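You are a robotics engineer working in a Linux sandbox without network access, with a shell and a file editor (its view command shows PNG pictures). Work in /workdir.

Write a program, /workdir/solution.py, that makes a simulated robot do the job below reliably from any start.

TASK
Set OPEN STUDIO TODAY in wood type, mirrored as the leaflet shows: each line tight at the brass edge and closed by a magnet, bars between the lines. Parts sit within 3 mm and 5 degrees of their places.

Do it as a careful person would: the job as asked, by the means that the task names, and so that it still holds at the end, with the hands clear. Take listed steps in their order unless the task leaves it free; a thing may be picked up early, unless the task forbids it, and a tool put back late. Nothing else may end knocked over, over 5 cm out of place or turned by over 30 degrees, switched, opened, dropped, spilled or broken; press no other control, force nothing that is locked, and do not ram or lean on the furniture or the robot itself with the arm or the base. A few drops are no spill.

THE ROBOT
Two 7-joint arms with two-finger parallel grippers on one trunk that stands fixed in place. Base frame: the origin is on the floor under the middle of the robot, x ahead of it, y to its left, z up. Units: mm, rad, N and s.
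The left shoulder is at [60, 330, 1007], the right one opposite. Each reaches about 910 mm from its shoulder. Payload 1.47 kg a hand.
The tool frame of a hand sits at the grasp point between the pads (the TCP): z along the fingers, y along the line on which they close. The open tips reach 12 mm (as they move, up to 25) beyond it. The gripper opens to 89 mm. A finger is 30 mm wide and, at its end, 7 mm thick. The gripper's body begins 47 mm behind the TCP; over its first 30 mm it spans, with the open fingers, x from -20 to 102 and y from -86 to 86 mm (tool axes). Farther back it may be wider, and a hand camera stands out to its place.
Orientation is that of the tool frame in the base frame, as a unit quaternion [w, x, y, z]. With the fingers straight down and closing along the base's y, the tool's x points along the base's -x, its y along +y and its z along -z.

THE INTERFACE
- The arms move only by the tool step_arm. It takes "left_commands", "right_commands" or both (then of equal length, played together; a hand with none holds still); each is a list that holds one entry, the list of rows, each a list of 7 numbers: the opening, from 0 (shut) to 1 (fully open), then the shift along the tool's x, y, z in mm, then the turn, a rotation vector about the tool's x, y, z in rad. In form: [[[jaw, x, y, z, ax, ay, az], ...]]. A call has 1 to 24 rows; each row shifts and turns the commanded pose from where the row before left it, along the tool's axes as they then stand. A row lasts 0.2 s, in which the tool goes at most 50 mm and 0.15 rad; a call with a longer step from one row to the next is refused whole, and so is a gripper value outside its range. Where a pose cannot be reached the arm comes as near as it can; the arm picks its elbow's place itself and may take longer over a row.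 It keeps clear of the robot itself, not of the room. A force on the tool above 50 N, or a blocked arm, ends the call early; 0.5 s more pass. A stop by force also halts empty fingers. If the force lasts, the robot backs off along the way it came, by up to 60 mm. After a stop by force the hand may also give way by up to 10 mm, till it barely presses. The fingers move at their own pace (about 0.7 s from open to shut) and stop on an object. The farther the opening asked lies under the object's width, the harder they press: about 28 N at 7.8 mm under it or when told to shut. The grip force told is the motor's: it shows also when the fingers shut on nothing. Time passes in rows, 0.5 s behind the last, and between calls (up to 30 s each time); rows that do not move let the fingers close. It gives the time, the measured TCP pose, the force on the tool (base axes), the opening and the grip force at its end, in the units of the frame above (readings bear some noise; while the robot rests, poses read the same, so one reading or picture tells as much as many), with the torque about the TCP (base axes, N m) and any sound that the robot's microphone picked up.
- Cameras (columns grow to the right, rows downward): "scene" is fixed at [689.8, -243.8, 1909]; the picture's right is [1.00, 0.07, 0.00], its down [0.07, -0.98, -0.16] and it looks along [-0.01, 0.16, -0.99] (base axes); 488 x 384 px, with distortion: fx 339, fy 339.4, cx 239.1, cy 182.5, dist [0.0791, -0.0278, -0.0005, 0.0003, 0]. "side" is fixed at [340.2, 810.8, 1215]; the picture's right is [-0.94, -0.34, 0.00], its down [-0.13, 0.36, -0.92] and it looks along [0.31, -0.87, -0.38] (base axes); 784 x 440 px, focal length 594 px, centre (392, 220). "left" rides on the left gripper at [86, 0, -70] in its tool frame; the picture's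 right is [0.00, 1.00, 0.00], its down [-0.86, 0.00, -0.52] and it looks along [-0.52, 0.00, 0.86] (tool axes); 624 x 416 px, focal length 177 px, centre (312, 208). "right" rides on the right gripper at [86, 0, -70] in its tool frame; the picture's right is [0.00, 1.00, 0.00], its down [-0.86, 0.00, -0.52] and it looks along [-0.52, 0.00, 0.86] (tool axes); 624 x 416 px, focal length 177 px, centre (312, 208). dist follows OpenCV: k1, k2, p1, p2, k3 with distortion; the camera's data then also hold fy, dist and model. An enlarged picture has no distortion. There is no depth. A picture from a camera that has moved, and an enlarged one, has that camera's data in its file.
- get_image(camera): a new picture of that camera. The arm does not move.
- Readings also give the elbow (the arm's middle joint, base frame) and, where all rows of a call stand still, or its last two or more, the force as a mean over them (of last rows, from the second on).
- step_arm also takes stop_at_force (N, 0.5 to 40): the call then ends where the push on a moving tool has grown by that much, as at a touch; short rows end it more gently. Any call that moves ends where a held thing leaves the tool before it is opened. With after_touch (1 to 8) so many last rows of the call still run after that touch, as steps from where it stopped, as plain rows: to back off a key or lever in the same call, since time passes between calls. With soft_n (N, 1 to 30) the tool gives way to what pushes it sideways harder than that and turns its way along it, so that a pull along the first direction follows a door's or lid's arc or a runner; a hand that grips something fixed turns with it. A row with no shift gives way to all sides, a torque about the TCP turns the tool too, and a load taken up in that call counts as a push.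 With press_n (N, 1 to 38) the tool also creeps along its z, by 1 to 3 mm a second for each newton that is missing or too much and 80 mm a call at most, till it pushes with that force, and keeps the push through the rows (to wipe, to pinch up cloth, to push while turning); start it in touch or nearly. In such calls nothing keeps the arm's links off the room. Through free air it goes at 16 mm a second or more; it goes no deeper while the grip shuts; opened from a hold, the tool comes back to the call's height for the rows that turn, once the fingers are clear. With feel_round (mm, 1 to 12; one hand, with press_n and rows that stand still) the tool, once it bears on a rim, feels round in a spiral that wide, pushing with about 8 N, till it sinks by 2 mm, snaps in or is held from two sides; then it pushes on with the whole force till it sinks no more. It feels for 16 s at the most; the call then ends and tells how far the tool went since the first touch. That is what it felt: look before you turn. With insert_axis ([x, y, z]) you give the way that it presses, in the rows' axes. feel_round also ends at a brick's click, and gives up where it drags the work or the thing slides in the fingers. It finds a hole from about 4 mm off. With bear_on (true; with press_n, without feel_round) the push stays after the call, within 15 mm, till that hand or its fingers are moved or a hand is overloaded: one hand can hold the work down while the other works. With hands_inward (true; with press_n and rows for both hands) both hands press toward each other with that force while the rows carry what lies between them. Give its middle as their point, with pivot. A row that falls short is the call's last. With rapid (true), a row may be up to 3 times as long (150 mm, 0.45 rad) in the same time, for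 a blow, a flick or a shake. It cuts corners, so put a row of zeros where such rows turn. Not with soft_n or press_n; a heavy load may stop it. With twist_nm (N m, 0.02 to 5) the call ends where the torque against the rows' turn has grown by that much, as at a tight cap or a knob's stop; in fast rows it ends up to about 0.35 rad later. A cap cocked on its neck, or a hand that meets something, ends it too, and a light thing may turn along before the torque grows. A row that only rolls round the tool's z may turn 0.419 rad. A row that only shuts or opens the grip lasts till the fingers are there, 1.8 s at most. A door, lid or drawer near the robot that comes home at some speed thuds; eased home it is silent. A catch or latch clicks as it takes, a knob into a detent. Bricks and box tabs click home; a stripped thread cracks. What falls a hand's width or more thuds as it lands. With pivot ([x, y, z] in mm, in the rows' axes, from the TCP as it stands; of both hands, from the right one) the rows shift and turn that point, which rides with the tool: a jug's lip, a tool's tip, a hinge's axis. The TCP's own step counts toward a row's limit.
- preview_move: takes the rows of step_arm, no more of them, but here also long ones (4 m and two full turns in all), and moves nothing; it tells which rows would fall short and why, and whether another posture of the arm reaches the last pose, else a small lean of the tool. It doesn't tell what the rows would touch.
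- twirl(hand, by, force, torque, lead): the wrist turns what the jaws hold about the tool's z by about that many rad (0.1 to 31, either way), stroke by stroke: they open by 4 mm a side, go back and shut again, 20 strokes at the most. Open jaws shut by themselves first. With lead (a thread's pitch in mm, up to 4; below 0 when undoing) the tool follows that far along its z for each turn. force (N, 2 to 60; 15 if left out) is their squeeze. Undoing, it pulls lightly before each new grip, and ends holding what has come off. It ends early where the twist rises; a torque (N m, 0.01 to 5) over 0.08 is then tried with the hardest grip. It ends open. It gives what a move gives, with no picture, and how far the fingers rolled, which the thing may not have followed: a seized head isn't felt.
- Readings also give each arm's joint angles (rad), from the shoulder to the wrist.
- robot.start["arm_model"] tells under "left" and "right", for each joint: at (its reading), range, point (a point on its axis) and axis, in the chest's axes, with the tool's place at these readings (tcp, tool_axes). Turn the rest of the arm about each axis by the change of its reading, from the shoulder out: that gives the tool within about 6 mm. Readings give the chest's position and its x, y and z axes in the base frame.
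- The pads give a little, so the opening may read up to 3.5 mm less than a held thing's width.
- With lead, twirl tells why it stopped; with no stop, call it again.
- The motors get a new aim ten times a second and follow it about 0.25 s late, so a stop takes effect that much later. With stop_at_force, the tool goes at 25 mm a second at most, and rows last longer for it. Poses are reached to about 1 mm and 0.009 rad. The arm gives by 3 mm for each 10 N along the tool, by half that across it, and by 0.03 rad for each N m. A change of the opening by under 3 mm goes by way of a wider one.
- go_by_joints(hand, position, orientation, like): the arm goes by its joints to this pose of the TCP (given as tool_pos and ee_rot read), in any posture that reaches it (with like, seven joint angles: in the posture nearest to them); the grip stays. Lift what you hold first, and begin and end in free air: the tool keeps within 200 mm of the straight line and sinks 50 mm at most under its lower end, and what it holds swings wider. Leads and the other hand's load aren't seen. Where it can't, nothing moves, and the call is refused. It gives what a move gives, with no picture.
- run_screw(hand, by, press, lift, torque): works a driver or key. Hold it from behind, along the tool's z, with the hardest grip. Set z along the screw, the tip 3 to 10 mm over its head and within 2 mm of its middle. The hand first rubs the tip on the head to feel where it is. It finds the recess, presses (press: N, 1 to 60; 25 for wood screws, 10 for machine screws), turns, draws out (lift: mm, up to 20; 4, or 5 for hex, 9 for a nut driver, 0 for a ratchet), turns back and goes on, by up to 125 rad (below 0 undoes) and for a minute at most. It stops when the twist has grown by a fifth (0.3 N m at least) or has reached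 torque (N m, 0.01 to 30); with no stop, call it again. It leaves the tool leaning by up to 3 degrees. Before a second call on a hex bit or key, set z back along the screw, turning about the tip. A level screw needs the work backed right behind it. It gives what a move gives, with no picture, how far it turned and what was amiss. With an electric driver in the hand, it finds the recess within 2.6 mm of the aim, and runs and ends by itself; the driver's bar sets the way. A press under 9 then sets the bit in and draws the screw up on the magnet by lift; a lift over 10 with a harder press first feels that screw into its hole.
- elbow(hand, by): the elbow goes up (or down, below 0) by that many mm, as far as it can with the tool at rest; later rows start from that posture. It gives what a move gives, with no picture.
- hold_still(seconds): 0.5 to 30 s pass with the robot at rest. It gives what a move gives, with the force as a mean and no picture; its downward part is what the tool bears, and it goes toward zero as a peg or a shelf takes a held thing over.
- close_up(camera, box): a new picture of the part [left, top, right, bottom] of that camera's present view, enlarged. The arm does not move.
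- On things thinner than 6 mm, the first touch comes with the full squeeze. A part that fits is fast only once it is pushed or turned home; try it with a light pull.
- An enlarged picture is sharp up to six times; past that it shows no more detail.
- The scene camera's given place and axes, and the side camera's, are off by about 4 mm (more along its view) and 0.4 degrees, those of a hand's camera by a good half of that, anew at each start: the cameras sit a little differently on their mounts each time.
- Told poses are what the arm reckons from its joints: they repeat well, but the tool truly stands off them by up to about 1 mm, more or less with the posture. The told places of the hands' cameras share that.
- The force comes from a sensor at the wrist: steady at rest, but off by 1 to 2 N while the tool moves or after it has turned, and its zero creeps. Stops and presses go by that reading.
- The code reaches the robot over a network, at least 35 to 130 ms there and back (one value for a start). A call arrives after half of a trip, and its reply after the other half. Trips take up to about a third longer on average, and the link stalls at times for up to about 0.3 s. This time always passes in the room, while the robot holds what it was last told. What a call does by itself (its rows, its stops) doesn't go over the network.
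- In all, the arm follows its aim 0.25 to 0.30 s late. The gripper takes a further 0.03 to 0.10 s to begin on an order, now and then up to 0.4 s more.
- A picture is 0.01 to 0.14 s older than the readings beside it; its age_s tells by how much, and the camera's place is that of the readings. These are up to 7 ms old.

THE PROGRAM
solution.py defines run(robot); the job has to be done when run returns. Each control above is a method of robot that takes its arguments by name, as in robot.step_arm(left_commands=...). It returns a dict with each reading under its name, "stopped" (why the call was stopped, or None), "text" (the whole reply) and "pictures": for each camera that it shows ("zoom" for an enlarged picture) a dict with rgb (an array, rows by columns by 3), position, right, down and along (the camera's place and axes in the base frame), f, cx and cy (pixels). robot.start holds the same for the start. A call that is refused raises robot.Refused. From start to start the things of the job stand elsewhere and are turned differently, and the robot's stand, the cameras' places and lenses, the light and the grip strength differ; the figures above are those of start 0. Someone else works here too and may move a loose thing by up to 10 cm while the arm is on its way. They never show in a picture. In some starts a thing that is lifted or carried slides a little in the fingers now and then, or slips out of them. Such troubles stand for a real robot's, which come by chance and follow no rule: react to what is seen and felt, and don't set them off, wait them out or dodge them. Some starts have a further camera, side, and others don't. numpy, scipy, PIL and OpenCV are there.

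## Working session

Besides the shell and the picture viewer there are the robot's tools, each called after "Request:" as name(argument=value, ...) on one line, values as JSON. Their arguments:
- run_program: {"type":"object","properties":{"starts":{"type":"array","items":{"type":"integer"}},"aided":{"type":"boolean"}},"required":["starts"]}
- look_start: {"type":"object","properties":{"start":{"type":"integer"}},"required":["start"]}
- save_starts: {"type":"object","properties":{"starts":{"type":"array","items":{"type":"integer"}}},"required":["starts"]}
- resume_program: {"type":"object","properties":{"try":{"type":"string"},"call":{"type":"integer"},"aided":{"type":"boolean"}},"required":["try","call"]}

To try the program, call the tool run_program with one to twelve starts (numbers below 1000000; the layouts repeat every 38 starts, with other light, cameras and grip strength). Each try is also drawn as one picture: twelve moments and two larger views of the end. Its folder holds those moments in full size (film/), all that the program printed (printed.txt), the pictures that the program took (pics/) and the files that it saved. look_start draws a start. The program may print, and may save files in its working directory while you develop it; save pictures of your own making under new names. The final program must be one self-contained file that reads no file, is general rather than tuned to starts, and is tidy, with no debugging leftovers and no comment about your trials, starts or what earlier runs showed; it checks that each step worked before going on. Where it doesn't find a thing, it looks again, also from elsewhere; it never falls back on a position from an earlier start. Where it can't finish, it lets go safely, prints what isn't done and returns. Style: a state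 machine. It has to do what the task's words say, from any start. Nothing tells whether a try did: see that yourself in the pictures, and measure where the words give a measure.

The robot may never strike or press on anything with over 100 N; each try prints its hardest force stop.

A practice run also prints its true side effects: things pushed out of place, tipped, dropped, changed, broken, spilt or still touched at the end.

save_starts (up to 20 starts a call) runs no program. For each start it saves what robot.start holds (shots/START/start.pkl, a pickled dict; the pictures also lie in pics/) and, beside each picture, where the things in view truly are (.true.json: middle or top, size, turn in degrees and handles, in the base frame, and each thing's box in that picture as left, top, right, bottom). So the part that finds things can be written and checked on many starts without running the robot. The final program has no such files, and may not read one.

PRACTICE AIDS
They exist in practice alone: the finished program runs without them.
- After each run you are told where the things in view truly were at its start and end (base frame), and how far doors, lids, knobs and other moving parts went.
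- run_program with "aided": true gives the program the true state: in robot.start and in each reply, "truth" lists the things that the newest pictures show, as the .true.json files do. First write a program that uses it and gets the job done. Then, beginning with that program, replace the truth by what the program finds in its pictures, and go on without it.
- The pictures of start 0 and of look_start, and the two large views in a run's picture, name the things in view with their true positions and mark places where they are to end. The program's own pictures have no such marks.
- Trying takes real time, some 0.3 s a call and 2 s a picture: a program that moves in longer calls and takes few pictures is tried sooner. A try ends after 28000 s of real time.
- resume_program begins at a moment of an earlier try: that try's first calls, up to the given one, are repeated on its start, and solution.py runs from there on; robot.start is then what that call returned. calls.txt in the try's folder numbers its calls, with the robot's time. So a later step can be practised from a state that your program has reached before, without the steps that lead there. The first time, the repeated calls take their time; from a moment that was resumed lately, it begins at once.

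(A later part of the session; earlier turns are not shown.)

View /workdir/pics/a.png

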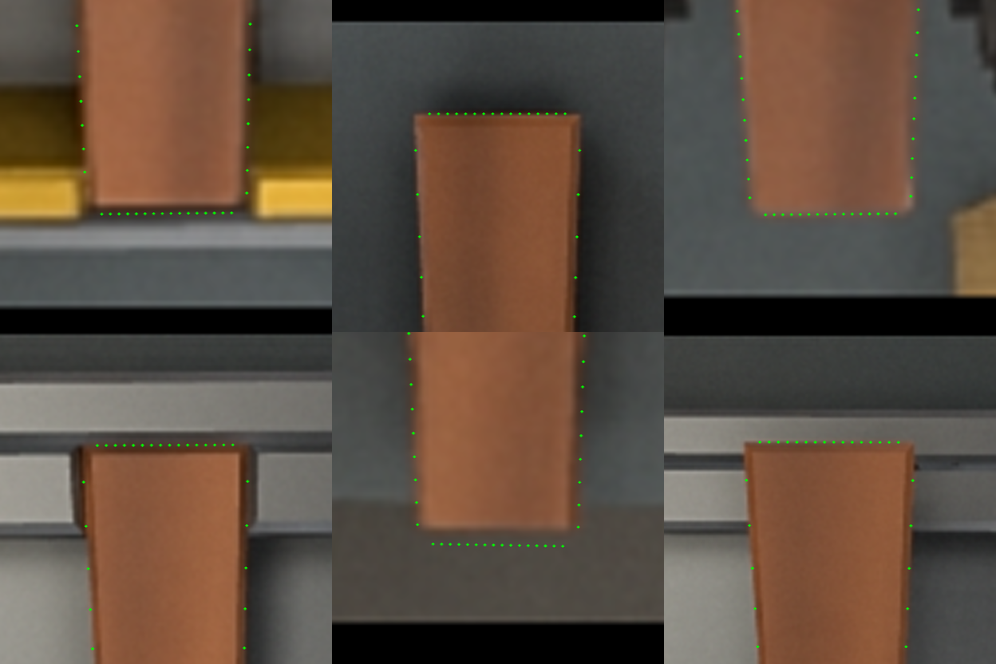

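```bash
cd /workdir && wc -l src/*.py && cat dev/build.sh && cat src/10_head.py src/15_type.py src/20_geometry.py src/30_views.py
```

```text
   37 src/10_head.py
   44 src/15_type.py
   81 src/20_geometry.py
  191 src/30_views.py
  145 src/40_press.py
   85 src/45_parts.py
  196 src/50_finding.py
  177 src/60_arm.py
  266 src/70_planning.py
  543 src/80_job.py
 1765 total
#!/bin/bash
# build.sh [final]
cd /workdir
if [ "$1" = final ]; then cat src/*.py | grep -v '# DBG$' | cat -s | python -c "
import sys,re
s=sys.stdin.read()
s=re.sub(r'\n\n(?=(def |class |@|# -----))',r'\n\n\n',s)
s=re.sub(r'(# -----[^\n]*)\n\n\n',r'\1\n\n',s)
sys.stdout.write(s)" > solution.py
else cat src/*.py > solution.py; fi
python -c "import ast;ast.parse(open('solution.py').read())" && wc -l solution.py
"""Sets OPEN STUDIO TODAY in wood type, in the order that the leaflet shows.

Lengths are in mm. The press's frame has its origin in the middle of the chase's floor, its x toward
the first line and its y away from the brass edge. A part's frame has its origin in the part's middle,
its z toward the face and its y toward the head of the letter, or along a bar or magnet.
"""
from collections import Counter, namedtuple
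from functools import lru_cache
from itertools import islice, product

import cv2
import numpy as np
from scipy.spatial.transform import Rotation

LINES = ("OPEN", "STUDIO", "TODAY")

# The press: a chase with a channel for each line, on a steel bed that lies on the desk.
WORK_HEIGHT = 762.0
BED_Z, DESK_Z = -4.0, -12.0
BED_HALF = (112.0, 355.0)
WALL_HEIGHT, CHAMFER = 12.0, 1.0
CHASE_INNER, CHASE_OUTER = (78.75, 100.0), (90.75, 106.0)
BRASS_Y = -92.0
PITCH = 58.5
TEETH = ((-78.75, -38.5), (-20.0, 20.0), (38.5, 78.75))
LEAFLET_SLOPE, LEAFLET_HEIGHT = 1.5, 260.0

# The hands.
FULL_OPENING = 89.0
PAD_HALF_WIDTH, PAD_THICKNESS = 15.0, 7.0
TIP_REACH = ((0, 22, 33, 44, 55, 67, 78, 89), (24.3, 24.8, 24.4, 23.4, 21.7, 19.1, 16.0, 12.1))
CAMERA_IN_TOOL = np.array([[0.0, -0.8562, -0.5166, 86.0],
                           [1.0, 0.0, 0.0, 0.0],
                           [0.0, -0.5166, 0.8562, -70.0],
                           [0.0, 0.0, 0.0, 1.0]])
SHOULDERS = {"left": np.array([60.0, 330.0, 1007.0]), "right": np.array([60.0, -330.0, 1007.0])}
ARM_SPAN, WRIST_BACK, WRIST_ASIDE = 649.0, 247.0, 76.0

# The type: each block's width and the outlines of its raised, mirrored letter as x, y, x, y, ...
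RELIEF = 3.0
TYPE = {
    "O": (26,
          (-2, 18.3, -5.9, 17.5, -8.8, 15.5, -10.7, 12.3, -11.4, 7.8, -11.4, -7.7, -10.6, -12.3, -8.6, -15.3, -5.8,
           -17.3, -2, -18.3, 2, -18.3, 5.8, -17.4, 8.7, -15.4, 10.7, -12.3, 11.4, -7.8, 11.4, 7.7, 10.6, 12.3, 8.7,
           15.4, 5.9, 17.4, 2, 18.3),
          (1.3, 14.1, 3.2, 13, 4.2, 10.1, 4.1, -10, 3.2, -13, 1.2, -14.1, -1.3, -14.1, -3.2, -13.2, -4.1, -10.2, -4.2,
           10.1, -3.2, 13, -1.2, 14.1)),
    "P": (23,
          (9.9, 18.4, 1, 18.3, -3, 17.7, -6.5, 15.9, -8.9, 12.8, -9.9, 8.5, -9.8, 2.4, -8, -2.8, -4.9, -5.6, -1, -6.8,
           3.4, -7.2, 3.5, -18.3, 9.9, -18.2),
          (3.5, -3.1, -0.1, -2.7, -2.4, -0.6, -3.2, 3.3, -3.2, 10, -2.1, 13, 0, 14.2, 3.4, 14.4)),
    "E": (20,
          (-8.4, 13.9, 1.8, 14, 1.8, 3, -6.2, 3, -6.2, -1.4, 1.8, -1.4, 1.8, -14, -8.4, -14, -8.4, -18.4, 8.5, -18.3,
           8.4, 18.4, -8.4, 18.3)),
    "N": (28,
          (-12.3, -18.4, -6.3, -18.3, 6.4, 5.5, 5.7, -4.1, 5.7, -18.2, 12.4, -18.2, 12.3, 18.3, 6.3, 18.3, -6.1, -5.8,
           -5.6, 2.9, -5.5, 18.3, -12.3, 18.3)),
    "S": (22,
          (-3.9, 6.5, -3.7, 10.7, -2.6, 13.2, -0.5, 14.2, 2.1, 13.8, 3.5, 11.9, 3.2, 9.2, 1.3, 6.4, -6.1, -2.4, -8.7,
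           -6.3, -9.4, -10.5, -8.4, -14.4, -5.7, -17, -2, -18.3, 2.3, -18.3, 6.2, -17.1, 8.5, -14.6, 9.4, -11.2, 8.8,
           -6.6, 4.3, -6.5, 3.9, -11.4, 2.4, -13.6, 0, -14.2, -2.5, -13.5, -3.4, -11.3, -2.9, -8.5, -0.9, -5.5, 5.7,
           2, 8.4, 5.9, 9.3, 10.5, 8, 14.7, 5.2, 17.3, 1.6, 18.4, -2.6, 18.3, -5.8, 17.1, -8, 14.9, -9.1, 11.4, -8.4,
           6.5)),
    "T": (21,
          (-8.9, 14, -2.8, 14, -2.8, -18.4, 2.9, -18.3, 2.9, 14, 8.9, 14.1, 8.9, 18.4, -8.9, 18.3)),
    "U": (27,
          (4.4, 18.4, 4.4, -9.6, 3.6, -12.8, 1.3, -14, -1.3, -14, -3.5, -12.8, -4.4, -9.6, -4.4, 18.3, -11.8, 18.4,
           -11.9, -8.1, -11, -12.7, -8.6, -15.8, -5.4, -17.6, -1.8, -18.3, 1.8, -18.2, 5.4, -17.6, 8.7, -15.9, 11,
           -12.8, 11.9, -8.1, 11.8, 18.4)),
    "D": (25,
          (10.9, 18.3, 1, 18.3, -3.3, 17.7, -7, 15.9, -9.7, 12.5, -10.8, 7.1, -10.8, -7.1, -9.8, -12.5, -7.1, -16.1,
           -3.3, -17.8, 1, -18.3, 10.9, -18.3),
          (4.1, -14.2, 0.3, -14, -2.4, -12.9, -3.7, -9, -3.6, 9.1, -2.4, 12.8, 0.3, 14.1, 4, 14.1)),
    "I": (13,
          (-3.9, -18.5, 3.9, -18.5, 3.9, 18.5, -3.9, 18.5)),
    "A": (29,
          (-12.9, -18.4, -5.8, -18.3, -4.4, -11.8, 4.4, -11.8, 5.7, -18.3, 12.8, -18.3, 4, 18.4, -4, 18.2),
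          (0, 10.9, 3.6, -7.5, -3.7, -7.8)),
    "Y": (24,
          (-2.9, -5.3, -2.9, -18.3, 2.9, -18.3, 2.9, -5.5, 10.3, 18.4, 4.6, 18.4, 0, 0.3, -4.7, 18.4, -10.3, 18.4)),
}


# --------------------------------------------------------------------------- geometry

X, Y, Z = np.eye(3)


def rotation(vector):
    return cv2.Rodrigues(np.asarray(vector, float))[0]


def rotation_vector(matrix):
    return Rotation.from_matrix(matrix).as_rotvec()


def turn(axis, degrees):
    return rotation(axis * np.radians(degrees))


def pose(R=np.eye(3), p=(0, 0, 0)):
    T = np.eye(4)
    T[:3, :3], T[:3, 3] = R, p
    return T


def inverse(T):
    return pose(T[:3, :3].T, -T[:3, :3].T @ T[:3, 3])


def apply(T, points):
    return np.asarray(points, float) @ T[:3, :3].T + T[:3, 3]


def twist(x):
    """The pose of a shift x[:3] and a rotation vector x[3:6]."""
    return pose(rotation(x[3:6]), x[:3])


def shifted(T, shift):
    return pose(T[:3, :3], T[:3, 3] + shift)


def heading(vector):
    return np.degrees(np.arctan2(vector[1], vector[0]))


def wrapped(degrees):
    return (degrees + 180) % 360 - 180


def degrees_between(A, B):
    return np.degrees(np.arccos(np.clip((np.sum(A[:3, :3] * B[:3, :3]) - 1) / 2, -1, 1)))


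def distance(A, B):
    return np.linalg.norm(A[:3, 3] - B[:3, 3])


def corners(low, high):
    return np.array(list(product(*zip(low, high))), float)


def along(a, b, spacing):
    """Evenly spread points on the segment from a to b, its ends left out."""
    a, b = np.asarray(a, float), np.asarray(b, float)
    n = max(1, round(np.linalg.norm(b - a) / spacing))
    return a + (b - a) * ((np.arange(n) + 0.5) / n)[:, None]


def hidden(eye, points, boxes):
    """Which points lie behind one of the boxes, each given as (pose, low corner, high corner)."""
    result = np.zeros(len(points), bool)
    for T, low, high in boxes:
        back = inverse(T)
        start = apply(back, points)
        ray = apply(back, eye) - start
        ray[np.abs(ray) < 1e-9] = 1e-9
        t0, t1 = (np.asarray(low) - start) / ray, (np.asarray(high) - start) / ray
        enter, leave = np.minimum(t0, t1).max(1), np.maximum(t0, t1).min(1)
        result |= (enter < leave) & (enter < 1) & (leave * np.linalg.norm(ray, axis=1) > 0.6)
    return result


# --------------------------------------------------------------------------- pictures

class View:
    """A picture of a hand's camera, with the hand as it then stood."""

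    def __init__(self, picture, arm):
        self.rgb = picture["rgb"].astype(np.float32)
        self.f = picture["f"]
        self.centre = np.array([picture["cx"], picture["cy"]]) - 0.5
        u, _, v = np.linalg.svd(np.c_[picture["right"], picture["down"], picture["along"]])
        self.told = arm.base @ pose(u @ v, picture["position"])
        self.tool, self.opening, self.lens = arm.tool, arm.opening, arm.lens
        self._smooth, self._masks = None, {}
        __import__("pickle").dump(dict(f=self.f, centre=self.centre, told=self.told, tool=self.tool, opening=self.opening, offset=self.lens.offset, gain=self.lens.gain, parts=[(p.kind.name, p.T) for p in JOB[0].parts]), open("views.pkl", "ab"))  # DBG

    @property
    def camera(self):
        return self.told @ self.lens.offset

    @property
    def smooth(self):
        """The picture without its grain and colour cast."""
        if self._smooth is None:
            self._smooth = cv2.GaussianBlur(self.rgb, (0, 0), 0.9) * self.lens.gain
        return self._smooth

    def pixels(self, seen):
        """Where points given in the camera's frame show."""
        return seen[..., :2] / np.maximum(seen[..., 2:], 1.0) * self.f + self.centre

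    def project(self, points):
        return self.pixels(apply(inverse(self.camera), points))

    def on_plane(self, pixels, z):
        """Where the rays through the pixels meet the level plane at height z."""
        flat = (np.asarray(pixels, float) - self.centre) / self.f
        ray = np.concatenate([flat, np.ones_like(flat[..., :1])], -1) @ self.camera[:3, :3].T
        eye = self.camera[:3, 3]
        return eye + ray * (z - eye[2]) / np.minimum(ray[..., 2:], -1e-3)

    def scale_at(self, point):
        """How many pixels a mm takes at a point."""
        return self.f / max((point - self.camera[:3, 3]) @ self.camera[:3, 2], 20.0)

    def contains(self, pixels, margin=3):
        size = np.array(self.rgb.shape[1::-1])
        return np.all((pixels >= margin) & (pixels < size - 1 - margin), -1)

    def plan(self, image, T, xs, ys):
        """The image as seen from above on the xy plane of T: rows along xs, columns along ys."""
        grid = np.stack(np.broadcast_arrays(xs[:, None], ys[None, :], 0.0), -1)
        u = self.project(apply(T, grid)).astype(np.float32)
        return cv2.remap(image, u[..., 0], u[..., 1], cv2.INTER_LINEAR)

    def mask(self, material):
        if material not in self._masks:
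            self._masks[material] = self._mask(material)
        return self._masks[material]

    def _mask(self, material):
        r, g, b = np.moveaxis(self.smooth, -1, 0)
        warm = r - b
        hue = (g - b) / np.maximum(warm, 1)
        rich = warm / np.maximum(r, 1)
        if material == "red":
            return (r - g > 40) & (rich > 0.42) & (hue < 0.17)
        if material == "brown":
            return (warm > 18) & (rich > 0.36) & (hue >= 0.17) & (hue < 0.48)
        if material == "brass":
            return (warm > 40) & (rich > 0.62) & (hue > 0.6)
        if material == "paper":
            return (np.minimum(r, b) > 110) & (np.abs(rich) < 0.25)
        glaring = (self.rgb[..., 0] > 235) & (warm > 22) & (hue > 0.5)
        return (warm > 32) & (r > 70) & (rich > 0.3) & (hue >= 0.41) & (hue < 1.1) | glaring

    def finger_boxes(self):
        """The hand's own parts, as boxes that may hide things."""
        return [(self.tool, low, high) for low, high in hand_boxes(self.opening)[:SEEN_HAND_BOXES]]


class Lens:
    """How a hand's camera truly sits and tints, against what is told."""

    def __init__(self):
        self.offset = np.eye(4)
        self.gain = np.ones(3, np.float32)


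Edges = namedtuple("Edges", "points tangents inward")
Fit = namedtuple("Fit", "x support count")
FIT_STEPS = np.array([0.01] * 3 + [1e-4] * 3)


def edge_profiles(view, T, edges, tint, reach):
    """The edge strength across each model edge, out to reach mm on both sides."""
    seen = apply(T, edges.points)
    u = view.pixels(seen)
    tangent = view.pixels(seen + 0.1 * edges.tangents @ T[:3, :3].T) - u
    normal = tangent[:, ::-1] * [1, -1] / np.maximum(np.linalg.norm(tangent, axis=1), 1e-9)[:, None]
    scale = view.f / np.maximum(seen[:, 2], 1.0)
    if tint is not None:
        inward = view.pixels(seen + 0.1 * edges.inward @ T[:3, :3].T) - u
        normal *= np.where((normal * inward).sum(1) < 0, -1, 1)[:, None]
    half = int(np.clip(np.ceil(2 * reach * np.median(scale)), 4, 40))
    step = np.maximum(0.5, reach * scale / half)
    offsets = np.arange(-half - 1, half + 2) * step[:, None]
    at = (u[:, None] + offsets[..., None] * normal[:, None]).astype(np.float32)
    colours = cv2.remap(view.smooth, at[..., 0], at[..., 1], cv2.INTER_LINEAR, borderMode=cv2.BORDER_REPLICATE)
    if tint is None:
        level = np.log(colours + 12)
        strength = np.linalg.norm(level[:, 2:] - level[:, :-2], axis=-1) * 100
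    else:
        level = colours @ np.float32(tint)
        strength = np.maximum(level[:, 2:] - level[:, :-2], 0)
    return u, normal, scale, offsets[:, 1:-1], strength


def nearest_edges(offsets, strength, floor):
    """The offset of the best edge in each profile, and whether there is a clear one."""
    closeness = 1 - 0.5 * np.linspace(-1, 1, strength.shape[1]) ** 2
    peak = np.zeros_like(strength, bool)
    peak[:, 1:-1] = (strength[:, 1:-1] >= strength[:, :-2]) & (strength[:, 1:-1] > strength[:, 2:])
    best = np.clip(np.argmax(strength * peak * closeness, 1), 1, strength.shape[1] - 2)
    rows = np.arange(len(best))
    left, mid, right = (strength[rows, best + k] for k in (-1, 0, 1))
    fraction = np.clip(0.5 * (right - left) / np.maximum(2 * mid - left - right, 1e-6), -0.5, 0.5)
    offset = offsets[rows, best] + fraction * (offsets[:, 1] - offsets[:, 0])
    return offset, peak[rows, best] & (mid > floor)


def fit_edges(model, views, place, spread, reaches, blockers=(), start=None):
    """Fits parameters x, of prior spread `spread`, so that the model's edges lie on the pictures' edges.

    place(x, view) gives the model's pose in the view's camera frame. Each entry of reaches is one
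    round, and tells how far (mm) edges are sought in it. Parameters come in sixes, as for twist().
    """
    spread = np.asarray(spread, float)
    free = np.flatnonzero(spread)
    x = np.zeros(len(spread)) if start is None else np.array(start, float)
    steps = np.resize(FIT_STEPS, len(x))
    sets, support, count = [], 0.0, 0
    for turn_number, reach in enumerate(reaches):
        if turn_number % 3 == 0:
            sets = [visible_edges(model, view, place(x, view), blockers) for view in views]
        jacobians, residuals, found, close = [], [], [], []
        for view, edges in zip(views, sets):
            if len(edges.points) < 4:
                continue
            u, normal, scale, offsets, strength = edge_profiles(view, place(x, view), edges, model.tint, reach)
            offset, clear = nearest_edges(offsets, strength, model.edge_floor)
            columns = []
            for i in free:
                nudged = x.copy()
                nudged[i] += steps[i]
                moved = view.pixels(apply(place(nudged, view), edges.points)) - u
                columns.append((moved * normal).sum(1) / scale / steps[i])
            jacobians.append(np.array(columns).T)
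            residuals.append(offset / scale)
            found.append(clear)
            close.append(clear & (np.abs(offset) < np.maximum(0.45 * scale, 1.2)))
        if not residuals:
            return Fit(x, 0.0, 0)
        J, r, found = np.vstack(jacobians), np.concatenate(residuals), np.concatenate(found)
        support, count = float(np.concatenate(close).mean()), len(r)
        width = max(0.3 * reach, 0.12)
        prior = 1 / spread[free] ** 2
        change = np.zeros(len(free))
        for k in range(4):
            weight = found / (1 + ((r - J @ change) / (width * (3 if k == 0 else 1))) ** 2) / (4 * width ** 2)
            change = np.linalg.solve(J.T @ (J * weight[:, None]) + np.diag(prior),
                                     J.T @ (weight * r) - prior * x[free])
        x[free] += change
    return Fit(x, support, count)


def visible_edges(model, view, T, blockers):
    """The model's edges that the view should show when the model has pose T in the camera's frame."""
    edges = model.edges(view, T, blockers)
    seen = apply(T, edges.points)
    keep = view.contains(view.pixels(seen)) & (seen[:, 2] > 20)
    keep &= ~hidden(view.camera[:3, 3], apply(view.camera, seen), view.finger_boxes() + list(blockers))
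    return Edges(*(array[keep] for array in edges))


def fit_pose(model, views, T, spread, reaches, blockers=()):
    """Refines the pose T of a model; spread is along and about the model's own axes."""
    seen = {id(view): inverse(view.camera) @ T for view in views}
    fit = fit_edges(model, views, lambda x, view: seen[id(view)] @ twist(x), spread, reaches, blockers)
    return T @ twist(fit.x), fit
```

```bash
cd /workdir && cat src/40_press.py src/45_parts.py src/50_finding.py
```

```text
# --------------------------------------------------------------------------- the chase

def chase_boxes(T=np.eye(4), top=WALL_HEIGHT):
    (xi, yi), (xo, yo) = CHASE_INNER, CHASE_OUTER
    spans = [((xi, xo), (-yo, yo)), ((-xi, xi), (yi, yo))] + [(tooth, (-BRASS_Y, yi)) for tooth in TEETH]
    return [(T, (min(s * x0, s * x1), min(s * y0, s * y1), BED_Z), (max(s * x0, s * x1), max(s * y0, s * y1), top))
            for (x0, x1), (y0, y1) in spans for s in (1, -1)]


def walls_near(point):
    return chase_boxes() if np.all(np.abs(point[:2]) < np.add(CHASE_OUTER, 50)) else []


class ChaseEdges:
    """Every crease of the chase, of whatever shade."""

    tint, edge_floor = None, 2.5

    def __init__(self):
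        (xi, yi), (xo, yo), h, c, face = CHASE_INNER, CHASE_OUTER, WALL_HEIGHT, CHAMFER, -BRASS_Y
        lines = [((x, -88, z), (x, 88, z), 4) for x, z in ((xi, 0), (xi, h - c), (xi + c, h), (xo - c, h))]
        lines += [((-77, y, h), (77, y, h), 4) for y in (yi + c, yo - c)]
        for a, b in TEETH:
            lines += [((a + 2, y, z), (b - 2, y, z), 3) for y, z in ((face, 0), (face, h - c), (face + c, h))]
            for x, inward in ((a, 1), (b, -1)):
                if abs(x) < xi:
                    lines += [((x + inward * c, face + 1.5, h), (x + inward * c, yi - 0.5, h), 1.5),
                              ((x, face + 0.5, 0), (x, yi - 0.5, 0), 2), ((x, face, 1), (x, face, h - 2), 2)]
        points = [along(a, b, spacing) for a, b, spacing in lines]
        tangents = np.vstack([np.tile(np.subtract(b, a) / np.linalg.norm(np.subtract(b, a)), (len(p), 1))
                              for (a, b, _), p in zip(lines, points)])
        points = np.vstack(points)
        self.points = np.vstack([points, points * [-1, -1, 1]])
        self.tangents = np.vstack([tangents, tangents * [-1, -1, 1]])
        self.solids = chase_boxes(top=WALL_HEIGHT - CHAMFER)

    def edges(self, view, T, _):
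        keep = ~hidden(inverse(T)[:3, 3], self.points, self.solids)
        return Edges(self.points[keep], self.tangents[keep], self.tangents[keep])


class BrassEdges:
    """The outlines of the three brass pieces."""

    tint, edge_floor = (0.0, 1.0, -1.0), 4.0

    def __init__(self):
        self.pieces = [BoxOutline((a, -CHASE_INNER[1], 0), (b, BRASS_Y, WALL_HEIGHT - 0.3), 2.0) for a, b in TEETH]
        self.solids = chase_boxes(top=WALL_HEIGHT - CHAMFER)[:4]

    def edges(self, view, T, _):
        eye = inverse(T)[:3, 3]
        edges = Edges(*map(np.vstack, zip(*(piece.seen_from(eye) for piece in self.pieces))))
        keep = ~hidden(eye, edges.points, self.solids)
        return Edges(*(array[keep] for array in edges))


class BoxOutline:
    """Points on the twelve edges of a box, which may be rounded."""

    def __init__(self, low, high, spacing, end_spacing=None, rounding=0.0):
        self.corners, self.rounding = corners(low, high), rounding
        middle, half = (np.add(low, high) / 2, np.subtract(high, low) / 2)
        rows = []
        for i, s, t in product(range(3), (1, -1), (1, -1)):
            axis, first, second = np.eye(3)[i], s * np.eye(3)[i - 1], t * np.eye(3)[i - 2]
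            through, extent = middle + (first + second) * half, axis * (half - 0.7 - rounding)
            step = end_spacing if end_spacing and half[i] < half.max() else spacing
            rows += [(p, axis, first, second) for p in along(through - extent, through + extent, step)]
        self.points, self.tangents, self.first, self.second = np.moveaxis(np.array(rows), 1, 0)

    def seen_from(self, eye):
        ray = eye - self.points
        rim = ((self.first * ray).sum(1) > 0) != ((self.second * ray).sum(1) > 0)
        inward, outward = -(self.first + self.second)[rim], np.cross(self.tangents[rim], ray[rim])
        outward /= -np.linalg.norm(outward, axis=1, keepdims=True) * np.sign((outward * inward).sum(1, keepdims=True))
        return Edges(self.points[rim] + self.rounding * (inward + outward), self.tangents[rim], inward)


CHASE, BRASS = ChaseEdges(), BrassEdges()


def chase_guesses(view, z, count=3):
    """Poses at which the view shows three brass pieces in a row, with a bare floor beside them."""
    cell, reach = 2.0, 420.0
    middle = view.on_plane(np.array(view.rgb.shape[1::-1]) / 2, z)
    ticks = np.arange(-reach, reach, cell)
    brass = view.plan(view.mask("brass").astype(np.float32), pose(p=middle + 8 * Z), ticks, ticks)
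    r, _, b = np.moveaxis(view.smooth, -1, 0)
    tinted = view.plan(((r - b > 30) | (r + b < 70)).astype(np.float32), pose(p=middle), ticks, ticks)
    near = np.arange(-110.0, 111.0, cell)
    grid = np.stack(np.broadcast_arrays(near[:, None], near[None, :], 0.0), -1)
    guesses = []
    for yaw in range(0, 360, 4):
        x, y, _ = np.moveaxis(np.abs(grid @ turn(Z, yaw)), -1, 0)
        piece = (y < 4.5) & ((x < 20) | (x > 38.5) & (x < 79))
        around = (y < 14) & (x < 92) & ~piece
        score = cv2.filter2D(brass, -1, np.float32(piece / piece.sum() - around / around.sum()))
        i, j = np.unravel_index(score.argmax(), score.shape)
        T = pose(turn(Z, yaw), middle + [ticks[i], ticks[j], 0]) @ pose(p=(0, 4 - BRASS_Y, 0))
        floor = apply(T, along((0, -70, 0), (0, 80, 0), 4)[:, None] + along((-65, 0, 0), (65, 0, 0), 8)) - middle
        cells = np.clip(((floor[..., :2] + reach) / cell).astype(int), 0, len(ticks) - 1)
        guesses.append((score[i, j] - tinted[cells[..., 0], cells[..., 1]].mean(), T))
    guesses.sort(key=lambda guess: -guess[0])
    chosen = []
    for score, T in guesses:
        if score > 0.1 and all(distance(T, other) > 40 for other in chosen):
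            chosen.append(T)
    return chosen[:count]


def fit_chase_coarsely(view, T):
    """The chase's level pose in a view, from a guess that may be some mm and degrees off."""
    T, _ = fit_pose(BRASS, [view], T, (15, 15, 0, 0, 0, 0.1), (9, 6, 4))
    T, _ = fit_pose(CHASE, [view], T, (3, 3, 6, 0, 0, 0.03), (4, 3, 2, 1.5))
    return fit_pose(CHASE, [view], T, (3, 3, 6, 0, 0, 0.02), (2, 1.5, 1, 0.7, 0.5))


def calibrate_lens(views, T):
    """Sets the lens's offset from views of the chase at several rolls; gives the chase's pose and the fit."""
    lens = views[0].lens
    start = {id(view): inverse(view.camera) @ T for view in views}

    def place(x, view):
        return inverse(twist(x[:6])) @ start[id(view)] @ twist(x[6:])

    spread = (3, 3, 3, 0.005, 0.005, 0.005, 10, 10, 3, 0, 0, 0.05)
    fit = fit_edges(BRASS, views, place, spread, (8, 6, 4, 3, 2, 1.5))
    fit = fit_edges(CHASE, views, place, spread, (2, 1.5, 1, 0.8, 0.6, 0.5, 0.5), start=fit.x)
    lens.offset = lens.offset @ twist(fit.x[:6])
    return T @ twist(fit.x[6:]), fit


def balance_white(views, T):
    """Sets the lens's gain so that the chase's floor shows grey."""
    floor = apply(T, along((-60, 0, 0), (60, 0, 0), 10)[:, None] + along((0, -70, 0), (0, 70, 0), 10)).reshape(-1, 3)
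    samples = []
    for view in views:
        u = view.project(floor)
        u = u[view.contains(u) & ~hidden(view.camera[:3, 3], floor, view.finger_boxes())].astype(int)
        samples.append(view.rgb[u[:, 1], u[:, 0]])
    shade = np.median(np.vstack(samples), 0)
    views[0].lens.gain = np.float32(shade.mean() / shade)


# --------------------------------------------------------------------------- the parts

class Kind:
    """The shape and looks of one kind of part: a box, with a raised letter on it if it is type."""

    edge_floor = 4.0

    def __init__(self, name, size, material, tint, outlines=(), foot=0.0, rounding=0.0):
        self.name, self.size, self.material, self.tint = name, np.array(size, float), material, tint
        self.low, self.high = -self.size / 2, self.size / 2
        self.outlines = [np.reshape(outline, (-1, 2)).astype(float) for outline in outlines]
        self.body_low, self.body_high = self.low + [0, 0, foot], self.high.copy()
        self.reversible = name in ("bar", "magnet", "O", "I", "N", "S")
        if self.outlines:
            self.body_high[2] -= RELIEF
            sides = [(a, b) for outline in self.outlines for a, b in zip(outline, np.roll(outline, -1, 0))]
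            points = [along(a, b, 1.3) for a, b in sides]
            tangents = np.vstack([np.tile((b - a) / np.linalg.norm(b - a), (len(p), 1))
                                  for (a, b), p in zip(sides, points)])
            self.ink = Edges(*(np.pad(array, ((0, 0), (0, 1)))
                               for array in (np.vstack(points), tangents, tangents[:, ::-1] * [1, -1])))
        self.body = BoxOutline(self.body_low, self.body_high, max(1.3, self.size[1] / 50), 1.0, rounding)
        ticks = [np.linspace(low + 1, high - 1, 14) for low, high in zip(self.body_low, self.body_high)]
        faces = [(k, sign, np.array(list(product(*ticks[:k], [bound[k]], *ticks[k + 1:]))))
                 for k in range(3) for sign, bound in ((-1, self.body_low), (1, self.body_high))]
        self.skin = np.vstack([points for _, _, points in faces])
        self.skin_normals = np.vstack([np.tile(sign * np.eye(3)[k] * np.prod(np.delete(self.size, k)), (len(points), 1))
                                       for k, sign, points in faces])

    def box(self, T):
        return T, self.low, self.high

    def corners(self, T):
        return apply(T, corners(self.low, self.high))

    def outline(self, view, T):
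        """The outline in pixels of the part's body at pose T in the camera's frame."""
        return cv2.convexHull(view.pixels(apply(T, self.body.corners)).astype(np.float32))[:, 0]

    def draw(self, view, T, canvas, origin=(0, 0), scale=1.0):
        """Paints 1 where the part shows its material and 2 where it shows ink."""
        def fixed(u):
            return np.round(((u - origin + 0.5) * scale - 0.5) * 16).astype(np.int32)

        cv2.fillConvexPoly(canvas, fixed(self.outline(view, T)), 1, shift=4)
        if self.outlines and inverse(T)[2, 3] > self.body_high[2]:
            for z in np.linspace(self.body_high[2], self.high[2], 3):
                shapes = [view.pixels(apply(T, np.c_[o, np.full(len(o), z)])) for o in self.outlines]
                cv2.fillPoly(canvas, [fixed(shape) for shape in shapes], 2, shift=4)
        return canvas

    def edges(self, view, T, others):
        """The edges that show at pose T in the camera's frame; wood has no outline against other wood."""
        eye = inverse(T)[:3, 3]
        edges = self.body.seen_from(eye)
        keep = ~hidden(view.camera[:3, 3], apply(view.camera @ T, edges.points), walls_near((view.camera @ T)[:3, 3]))
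        if self.material != "red":
            beyond = apply(view.camera @ T, eye + 1.4 * (edges.points - edges.inward - eye))
            keep &= ~hidden(view.camera[:3, 3], beyond, others)
        edges = Edges(*(array[keep] for array in edges))
        if not self.outlines or eye[2] <= self.body_high[2]:
            return edges
        ink = self.ink.points.copy()
        facing = ((eye - ink) * self.ink.inward).sum(1) > 0
        ink[:, 2] = np.where(facing, self.body_high[2], self.high[2])
        edges = Edges(*map(np.vstack, zip(edges, (ink, self.ink.tangents, self.ink.inward))))
        canvas = self.draw(view, T, np.zeros(view.rgb.shape[:2], np.uint8))
        seen = apply(T, edges.points)
        u = view.pixels(seen)
        tangent = view.pixels(seen + 0.1 * edges.tangents @ T[:3, :3].T) - u
        normal = tangent[:, ::-1] * [1, -1] / np.maximum(np.linalg.norm(tangent, axis=1), 1e-9)[:, None]
        inward = view.pixels(seen + 0.1 * edges.inward @ T[:3, :3].T) - u
        normal *= np.sign((normal * inward).sum(1))[:, None] * max(2.0, 0.45 * view.f / T[2, 3])
        inside, outside = (np.clip(np.round(u + s * normal), 0, np.array(canvas.shape[::-1]) - 1).astype(int)
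                           for s in (1, -1))
        keep = (canvas[inside[:, 1], inside[:, 0]] == 1) & (canvas[outside[:, 1], outside[:, 0]] != 1)
        return Edges(*(array[keep] for array in edges))


LETTERS = {name: Kind(name, (width, 40, 23), "wood", (1.0, 0.0, -0.75), outlines)
           for name, (width, *outlines) in TYPE.items()}
MAGNET = Kind("magnet", (24, 36, 22), "red", (1.0, -1.0, 0.0), foot=3.5, rounding=1.5)
BAR = Kind("bar", (18, 199, 12), "brown", (1.0, -0.4, -0.6), rounding=0.5)


# --------------------------------------------------------------------------- finding parts

KINDS = {"wood": list(LETTERS.values()), "red": [MAGNET], "brown": [BAR]}
FALLEN = (turn(Y, 90), turn(Y, -90), turn(X, 90), turn(X, -90), turn(X, 180))
LIKELY, SURE = 0.72, 0.88


class Part:
    """A part, where it was last seen, and how well it then matched the picture (0 to 1)."""

    def __init__(self, kind, T, match):
        self.kind, self.T, self.match = kind, T, match
        self.studied = False

    @property
    def box(self):
        return self.kind.box(self.T)

    @property
    def place(self):
        return self.T[:3, 3]

    @property
    def upright(self):
        return self.T[2, 2] > 0.75

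    def __str__(self):
        return "{} at ({:.0f}, {:.0f})".format(self.kind.name, *self.place[:2])


def in_chase(point):
    return bool(np.all(np.abs(point[:2]) < CHASE_OUTER))


def ground(point):
    """The height of what lies under a point: the chase's floor, the bed or the desk."""
    if in_chase(point):
        return 0.0
    return BED_Z if np.all(np.abs(point[:2]) < BED_HALF) else DESK_Z


def up_axis(T):
    """The axis of the frame T that points most nearly up, in that frame."""
    k = np.abs(T[2, :3]).argmax()
    return np.eye(3)[k] * np.sign(T[2, k])


def levelled(T):
    """The orientation of T without its slight tilt."""
    up = T[:3, :3] @ up_axis(T)
    axis = np.cross(up, Z)
    return rotation(axis * np.arccos(min(up[2], 1.0)) / max(np.linalg.norm(axis), 1e-9)) @ T[:3, :3]


def slopes_at(spot):
    """The ways in which a part may lie at a spot, as (tilt, height under its middle): flat, or on the bed's edge."""
    slopes = [(np.eye(3), ground(spot))]
    for k in range(2):
        beyond = np.abs(spot[:2]) - BED_HALF
        if abs(beyond[k]) < 22 and beyond[1 - k] < 15:
            outward = np.eye(3)[k] * np.sign(spot[k])
            slopes.append((turn(np.cross(Z, outward), 17), BED_Z - 2))
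    return slopes


def covered(view, boxes, margin=0.0):
    """The pixels of a view that the boxes cover."""
    canvas = np.zeros(view.rgb.shape[:2], np.uint8)
    back = inverse(view.camera)
    for T, low, high in boxes:
        seen = apply(back @ T, corners(np.subtract(low, margin), np.add(high, margin)))
        if seen[:, 2].min() > 5:
            cv2.fillConvexPoly(canvas, cv2.convexHull(np.round(view.pixels(seen)).astype(np.int32)), 1)
    return canvas > 0


def blobs(view, mask, least_area):
    """The patches of a mask that cover at least so many square mm, as (spot on the press, pixels), largest first."""
    joined = cv2.morphologyEx(mask.astype(np.uint8), cv2.MORPH_CLOSE, np.ones((3, 3)))
    count, labels, stats, middles = cv2.connectedComponentsWithStats(joined)
    found = []
    for i in 1 + np.argsort(-stats[1:, cv2.CC_STAT_AREA]):
        if stats[i, cv2.CC_STAT_AREA] < 12:
            break
        spot = view.on_plane(middles[i], 6.0)
        if stats[i, cv2.CC_STAT_AREA] / view.scale_at(spot) ** 2 >= least_area:
            found.append((spot, labels == i))
    return found


def likeness(view, kind, T, others):
    """How well the colours on a part at T agree with the picture, and how much of the part shows."""
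    eye = view.camera[:3, 3]
    weight = np.maximum(((apply(inverse(T), eye) - kind.skin) * kind.skin_normals).sum(1), 0)
    points, weight = apply(T, kind.skin[weight > 0]), weight[weight > 0] / weight.sum()
    u = view.project(points)
    shows = view.contains(u) & ~hidden(eye, points, view.finger_boxes() + walls_near(T[:3, 3]) + list(others))
    columns, rows = np.round(u[shows]).astype(int).T
    drawn = kind.draw(view, inverse(view.camera) @ T, np.zeros(view.rgb.shape[:2], np.uint8))
    agreement = 1.0
    for label, wanted, rim in ((1, True, 0.4), (2, False, 1.3)):
        size = 1 + 2 * max(1, round(rim * view.scale_at(T[:3, 3])))
        share = weight[shows] * cv2.erode(np.uint8(drawn == label), np.ones((size, size)))[rows, columns]
        agreement *= (share @ (view.mask(kind.material)[rows, columns] == wanted) + 0.01) / (share.sum() + 0.01)
    return agreement, weight[shows].sum()


def judged(views, kind, T, fit, others):
    """A part at a fitted pose, with its match to the views."""
    agreement, shown = np.array([likeness(view, kind, T, others) for view in views]).T
    usable = fit.count >= 20 and shown.max() > 0.25
    return Part(kind, T, fit.support * np.average(agreement, weights=shown) if usable else 0.0)


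def refined(views, kind, T, others=(), reach=5.0):
    """A part fitted to the views from a guess T; if it seems to stand flat, it is fitted as standing flat."""
    reaches = [r for r in (5.0, 3.5, 2.5) if r <= reach]
    T, _ = fit_pose(kind, views, T, (6, 6, 6, 0.12, 0.12, 0.2), reaches + [2.0, 1.5], others)
    T, fit = fit_pose(kind, views, T, (4, 4, 4, 0.15, 0.15, 0.15), (1.5, 1.0, 0.7), others)
    best = judged(views, kind, T, fit, others)
    up, eye = up_axis(T), views[0].camera[:3, 3]
    if best.match < 0.4 or (T[:3, :3] @ up)[2] < np.cos(np.radians(25)):
        return best
    heights = {ground(T[:3, 3] + shift) + kind.high @ np.abs(up) for shift in (3 * X, -3 * X, 3 * Y, -3 * Y)}
    height = min(heights, key=lambda z: abs(z - T[2, 3]))
    if abs(height - T[2, 3]) < 0.05 * np.linalg.norm(eye - T[:3, 3]):
        flat = pose(levelled(T), eye + (T[:3, 3] - eye) * (height - eye[2]) / (T[2, 3] - eye[2]))
        spread = np.r_[3 - 2.97 * np.abs(up), 0.1 * np.abs(up)]
        flat = judged(views, kind, *fit_pose(kind, views, flat, spread, (2.0, 1.5, 1.0, 0.7), others), others)
        if flat.match > best.match - (0.1 if degrees_between(flat.T, T) < 5 else 0.03):
            return flat
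    return best


def best_guesses(view, kinds, attitudes, spot, blob, unknown, count):
    """The poses at which drawings of the kinds best cover a blob, tried at every turn about the upright."""
    radius = max(np.linalg.norm(kind.high) for kind in kinds)
    scale = min(1.0, 30 / radius / view.scale_at(spot))
    rows, columns = np.nonzero(blob)
    half = int(radius * view.scale_at(spot) * scale * 1.3) + 3
    border = 1.7 * half / scale
    origin = np.array([columns.min(), rows.min()]) - border
    size = ((np.array([np.ptp(columns), np.ptp(rows)]) + 2 * border) * scale).astype(int) + 1
    evidence = cv2.GaussianBlur(np.float32(np.where(unknown, 0.5, view.mask(kinds[0].material))), (0, 0), 0.4 / scale)
    warp = np.c_[scale * np.eye(2), (0.5 - origin) * scale - 0.5]
    evidence = cv2.warpAffine(evidence, warp, tuple(size), borderValue=0.5)
    ticks = [origin[k] + (np.arange(size[k] - 2 * half) + half + 0.5) / scale - 0.5 for k in (0, 1)]
    back, middle = inverse(view.camera), view.project(spot)
    corner = middle - (half + 0.5) / scale + 0.5
    weights = np.float32([0.0, 2.0, -1.2, -0.5])
    guesses = []
    for kind, attitude, (tilt, floor) in product(kinds, attitudes, slopes_at(spot)):
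        z = floor + kind.high @ np.abs(attitude[2])
        half_turn = kind.reversible and abs(attitude[2, 2]) > 0.5
        yaws = np.arange(0, 180 if half_turn else 360, 10 if radius < 50 else 3)
        scores = []
        for yaw in yaws:
            R = tilt @ turn(Z, yaw) @ attitude
            drawn = kind.draw(view, back @ pose(R, view.on_plane(middle, z)),
                              np.zeros((2 * half + 1,) * 2, np.uint8), corner, scale)
            drawn[(cv2.dilate(drawn, np.ones((5, 5))) > 0) & (drawn == 0)] = 3
            _, score, _, (i, j) = cv2.minMaxLoc(cv2.matchTemplate(evidence, weights[drawn], cv2.TM_CCORR))
            scores.append((score - np.sum(drawn == 1), kind, pose(R, view.on_plane((ticks[0][i], ticks[1][j]), z))))
        guesses += [guess for k, guess in enumerate(scores) if guess[0] >= max(scores[k - 1][0], scores[(k + 1) % len(scores)][0])]
    guesses.sort(key=lambda guess: -guess[0])
    return [guess[1:] for guess in guesses[:count]]


def recognise(views, material, spot, blob, others):
    """The part that best explains a blob of the first view, or None."""
    unknown = covered(views[0], views[0].finger_boxes() + others, 0.5)
    kinds, best = KINDS[material], None
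    for attitudes in [[np.eye(3)]] + [FALLEN] * (material != "brown"):
        for kind, T in best_guesses(views[0], kinds, attitudes, spot, blob, unknown, 3 + len(kinds) // 2):
            part = refined(views, kind, T, others)
            if best is None or part.match > best.match:
                best = part
        if best.match >= SURE:
            break
    return best if best.match >= LIKELY else None


def leaflet_boxes(view):
    """Steps that enclose the leaflet, which leans back from its foot behind the bed."""
    xs, ys = np.arange(BED_HALF[0] + 2, 260.0, 2), np.arange(-600.0, 600.0, 2)
    paper = view.plan(np.uint8(view.mask("paper")), pose(p=DESK_Z * Z), xs, ys)
    count, labels, stats, _ = cv2.connectedComponentsWithStats(cv2.morphologyEx(paper, cv2.MORPH_CLOSE, np.ones((5, 5))))
    if count < 2 or stats[1:, cv2.CC_STAT_WIDTH].max() < 100:
        return []
    rows, columns = np.nonzero(labels == 1 + stats[1:, cv2.CC_STAT_WIDTH].argmax())
    foot = xs[int(np.percentile(rows, 0.5))]
    span = ys[columns[xs[rows] < foot + 16]]
    return [(np.eye(4), (foot + back - 2, span.min() - 4, DESK_Z), (foot + back + 10, span.max() + 4, DESK_Z + rise))
            for back in range(0, 200, 10) for rise in [min(LEAFLET_SLOPE * (back + 10), LEAFLET_HEIGHT)]]
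```

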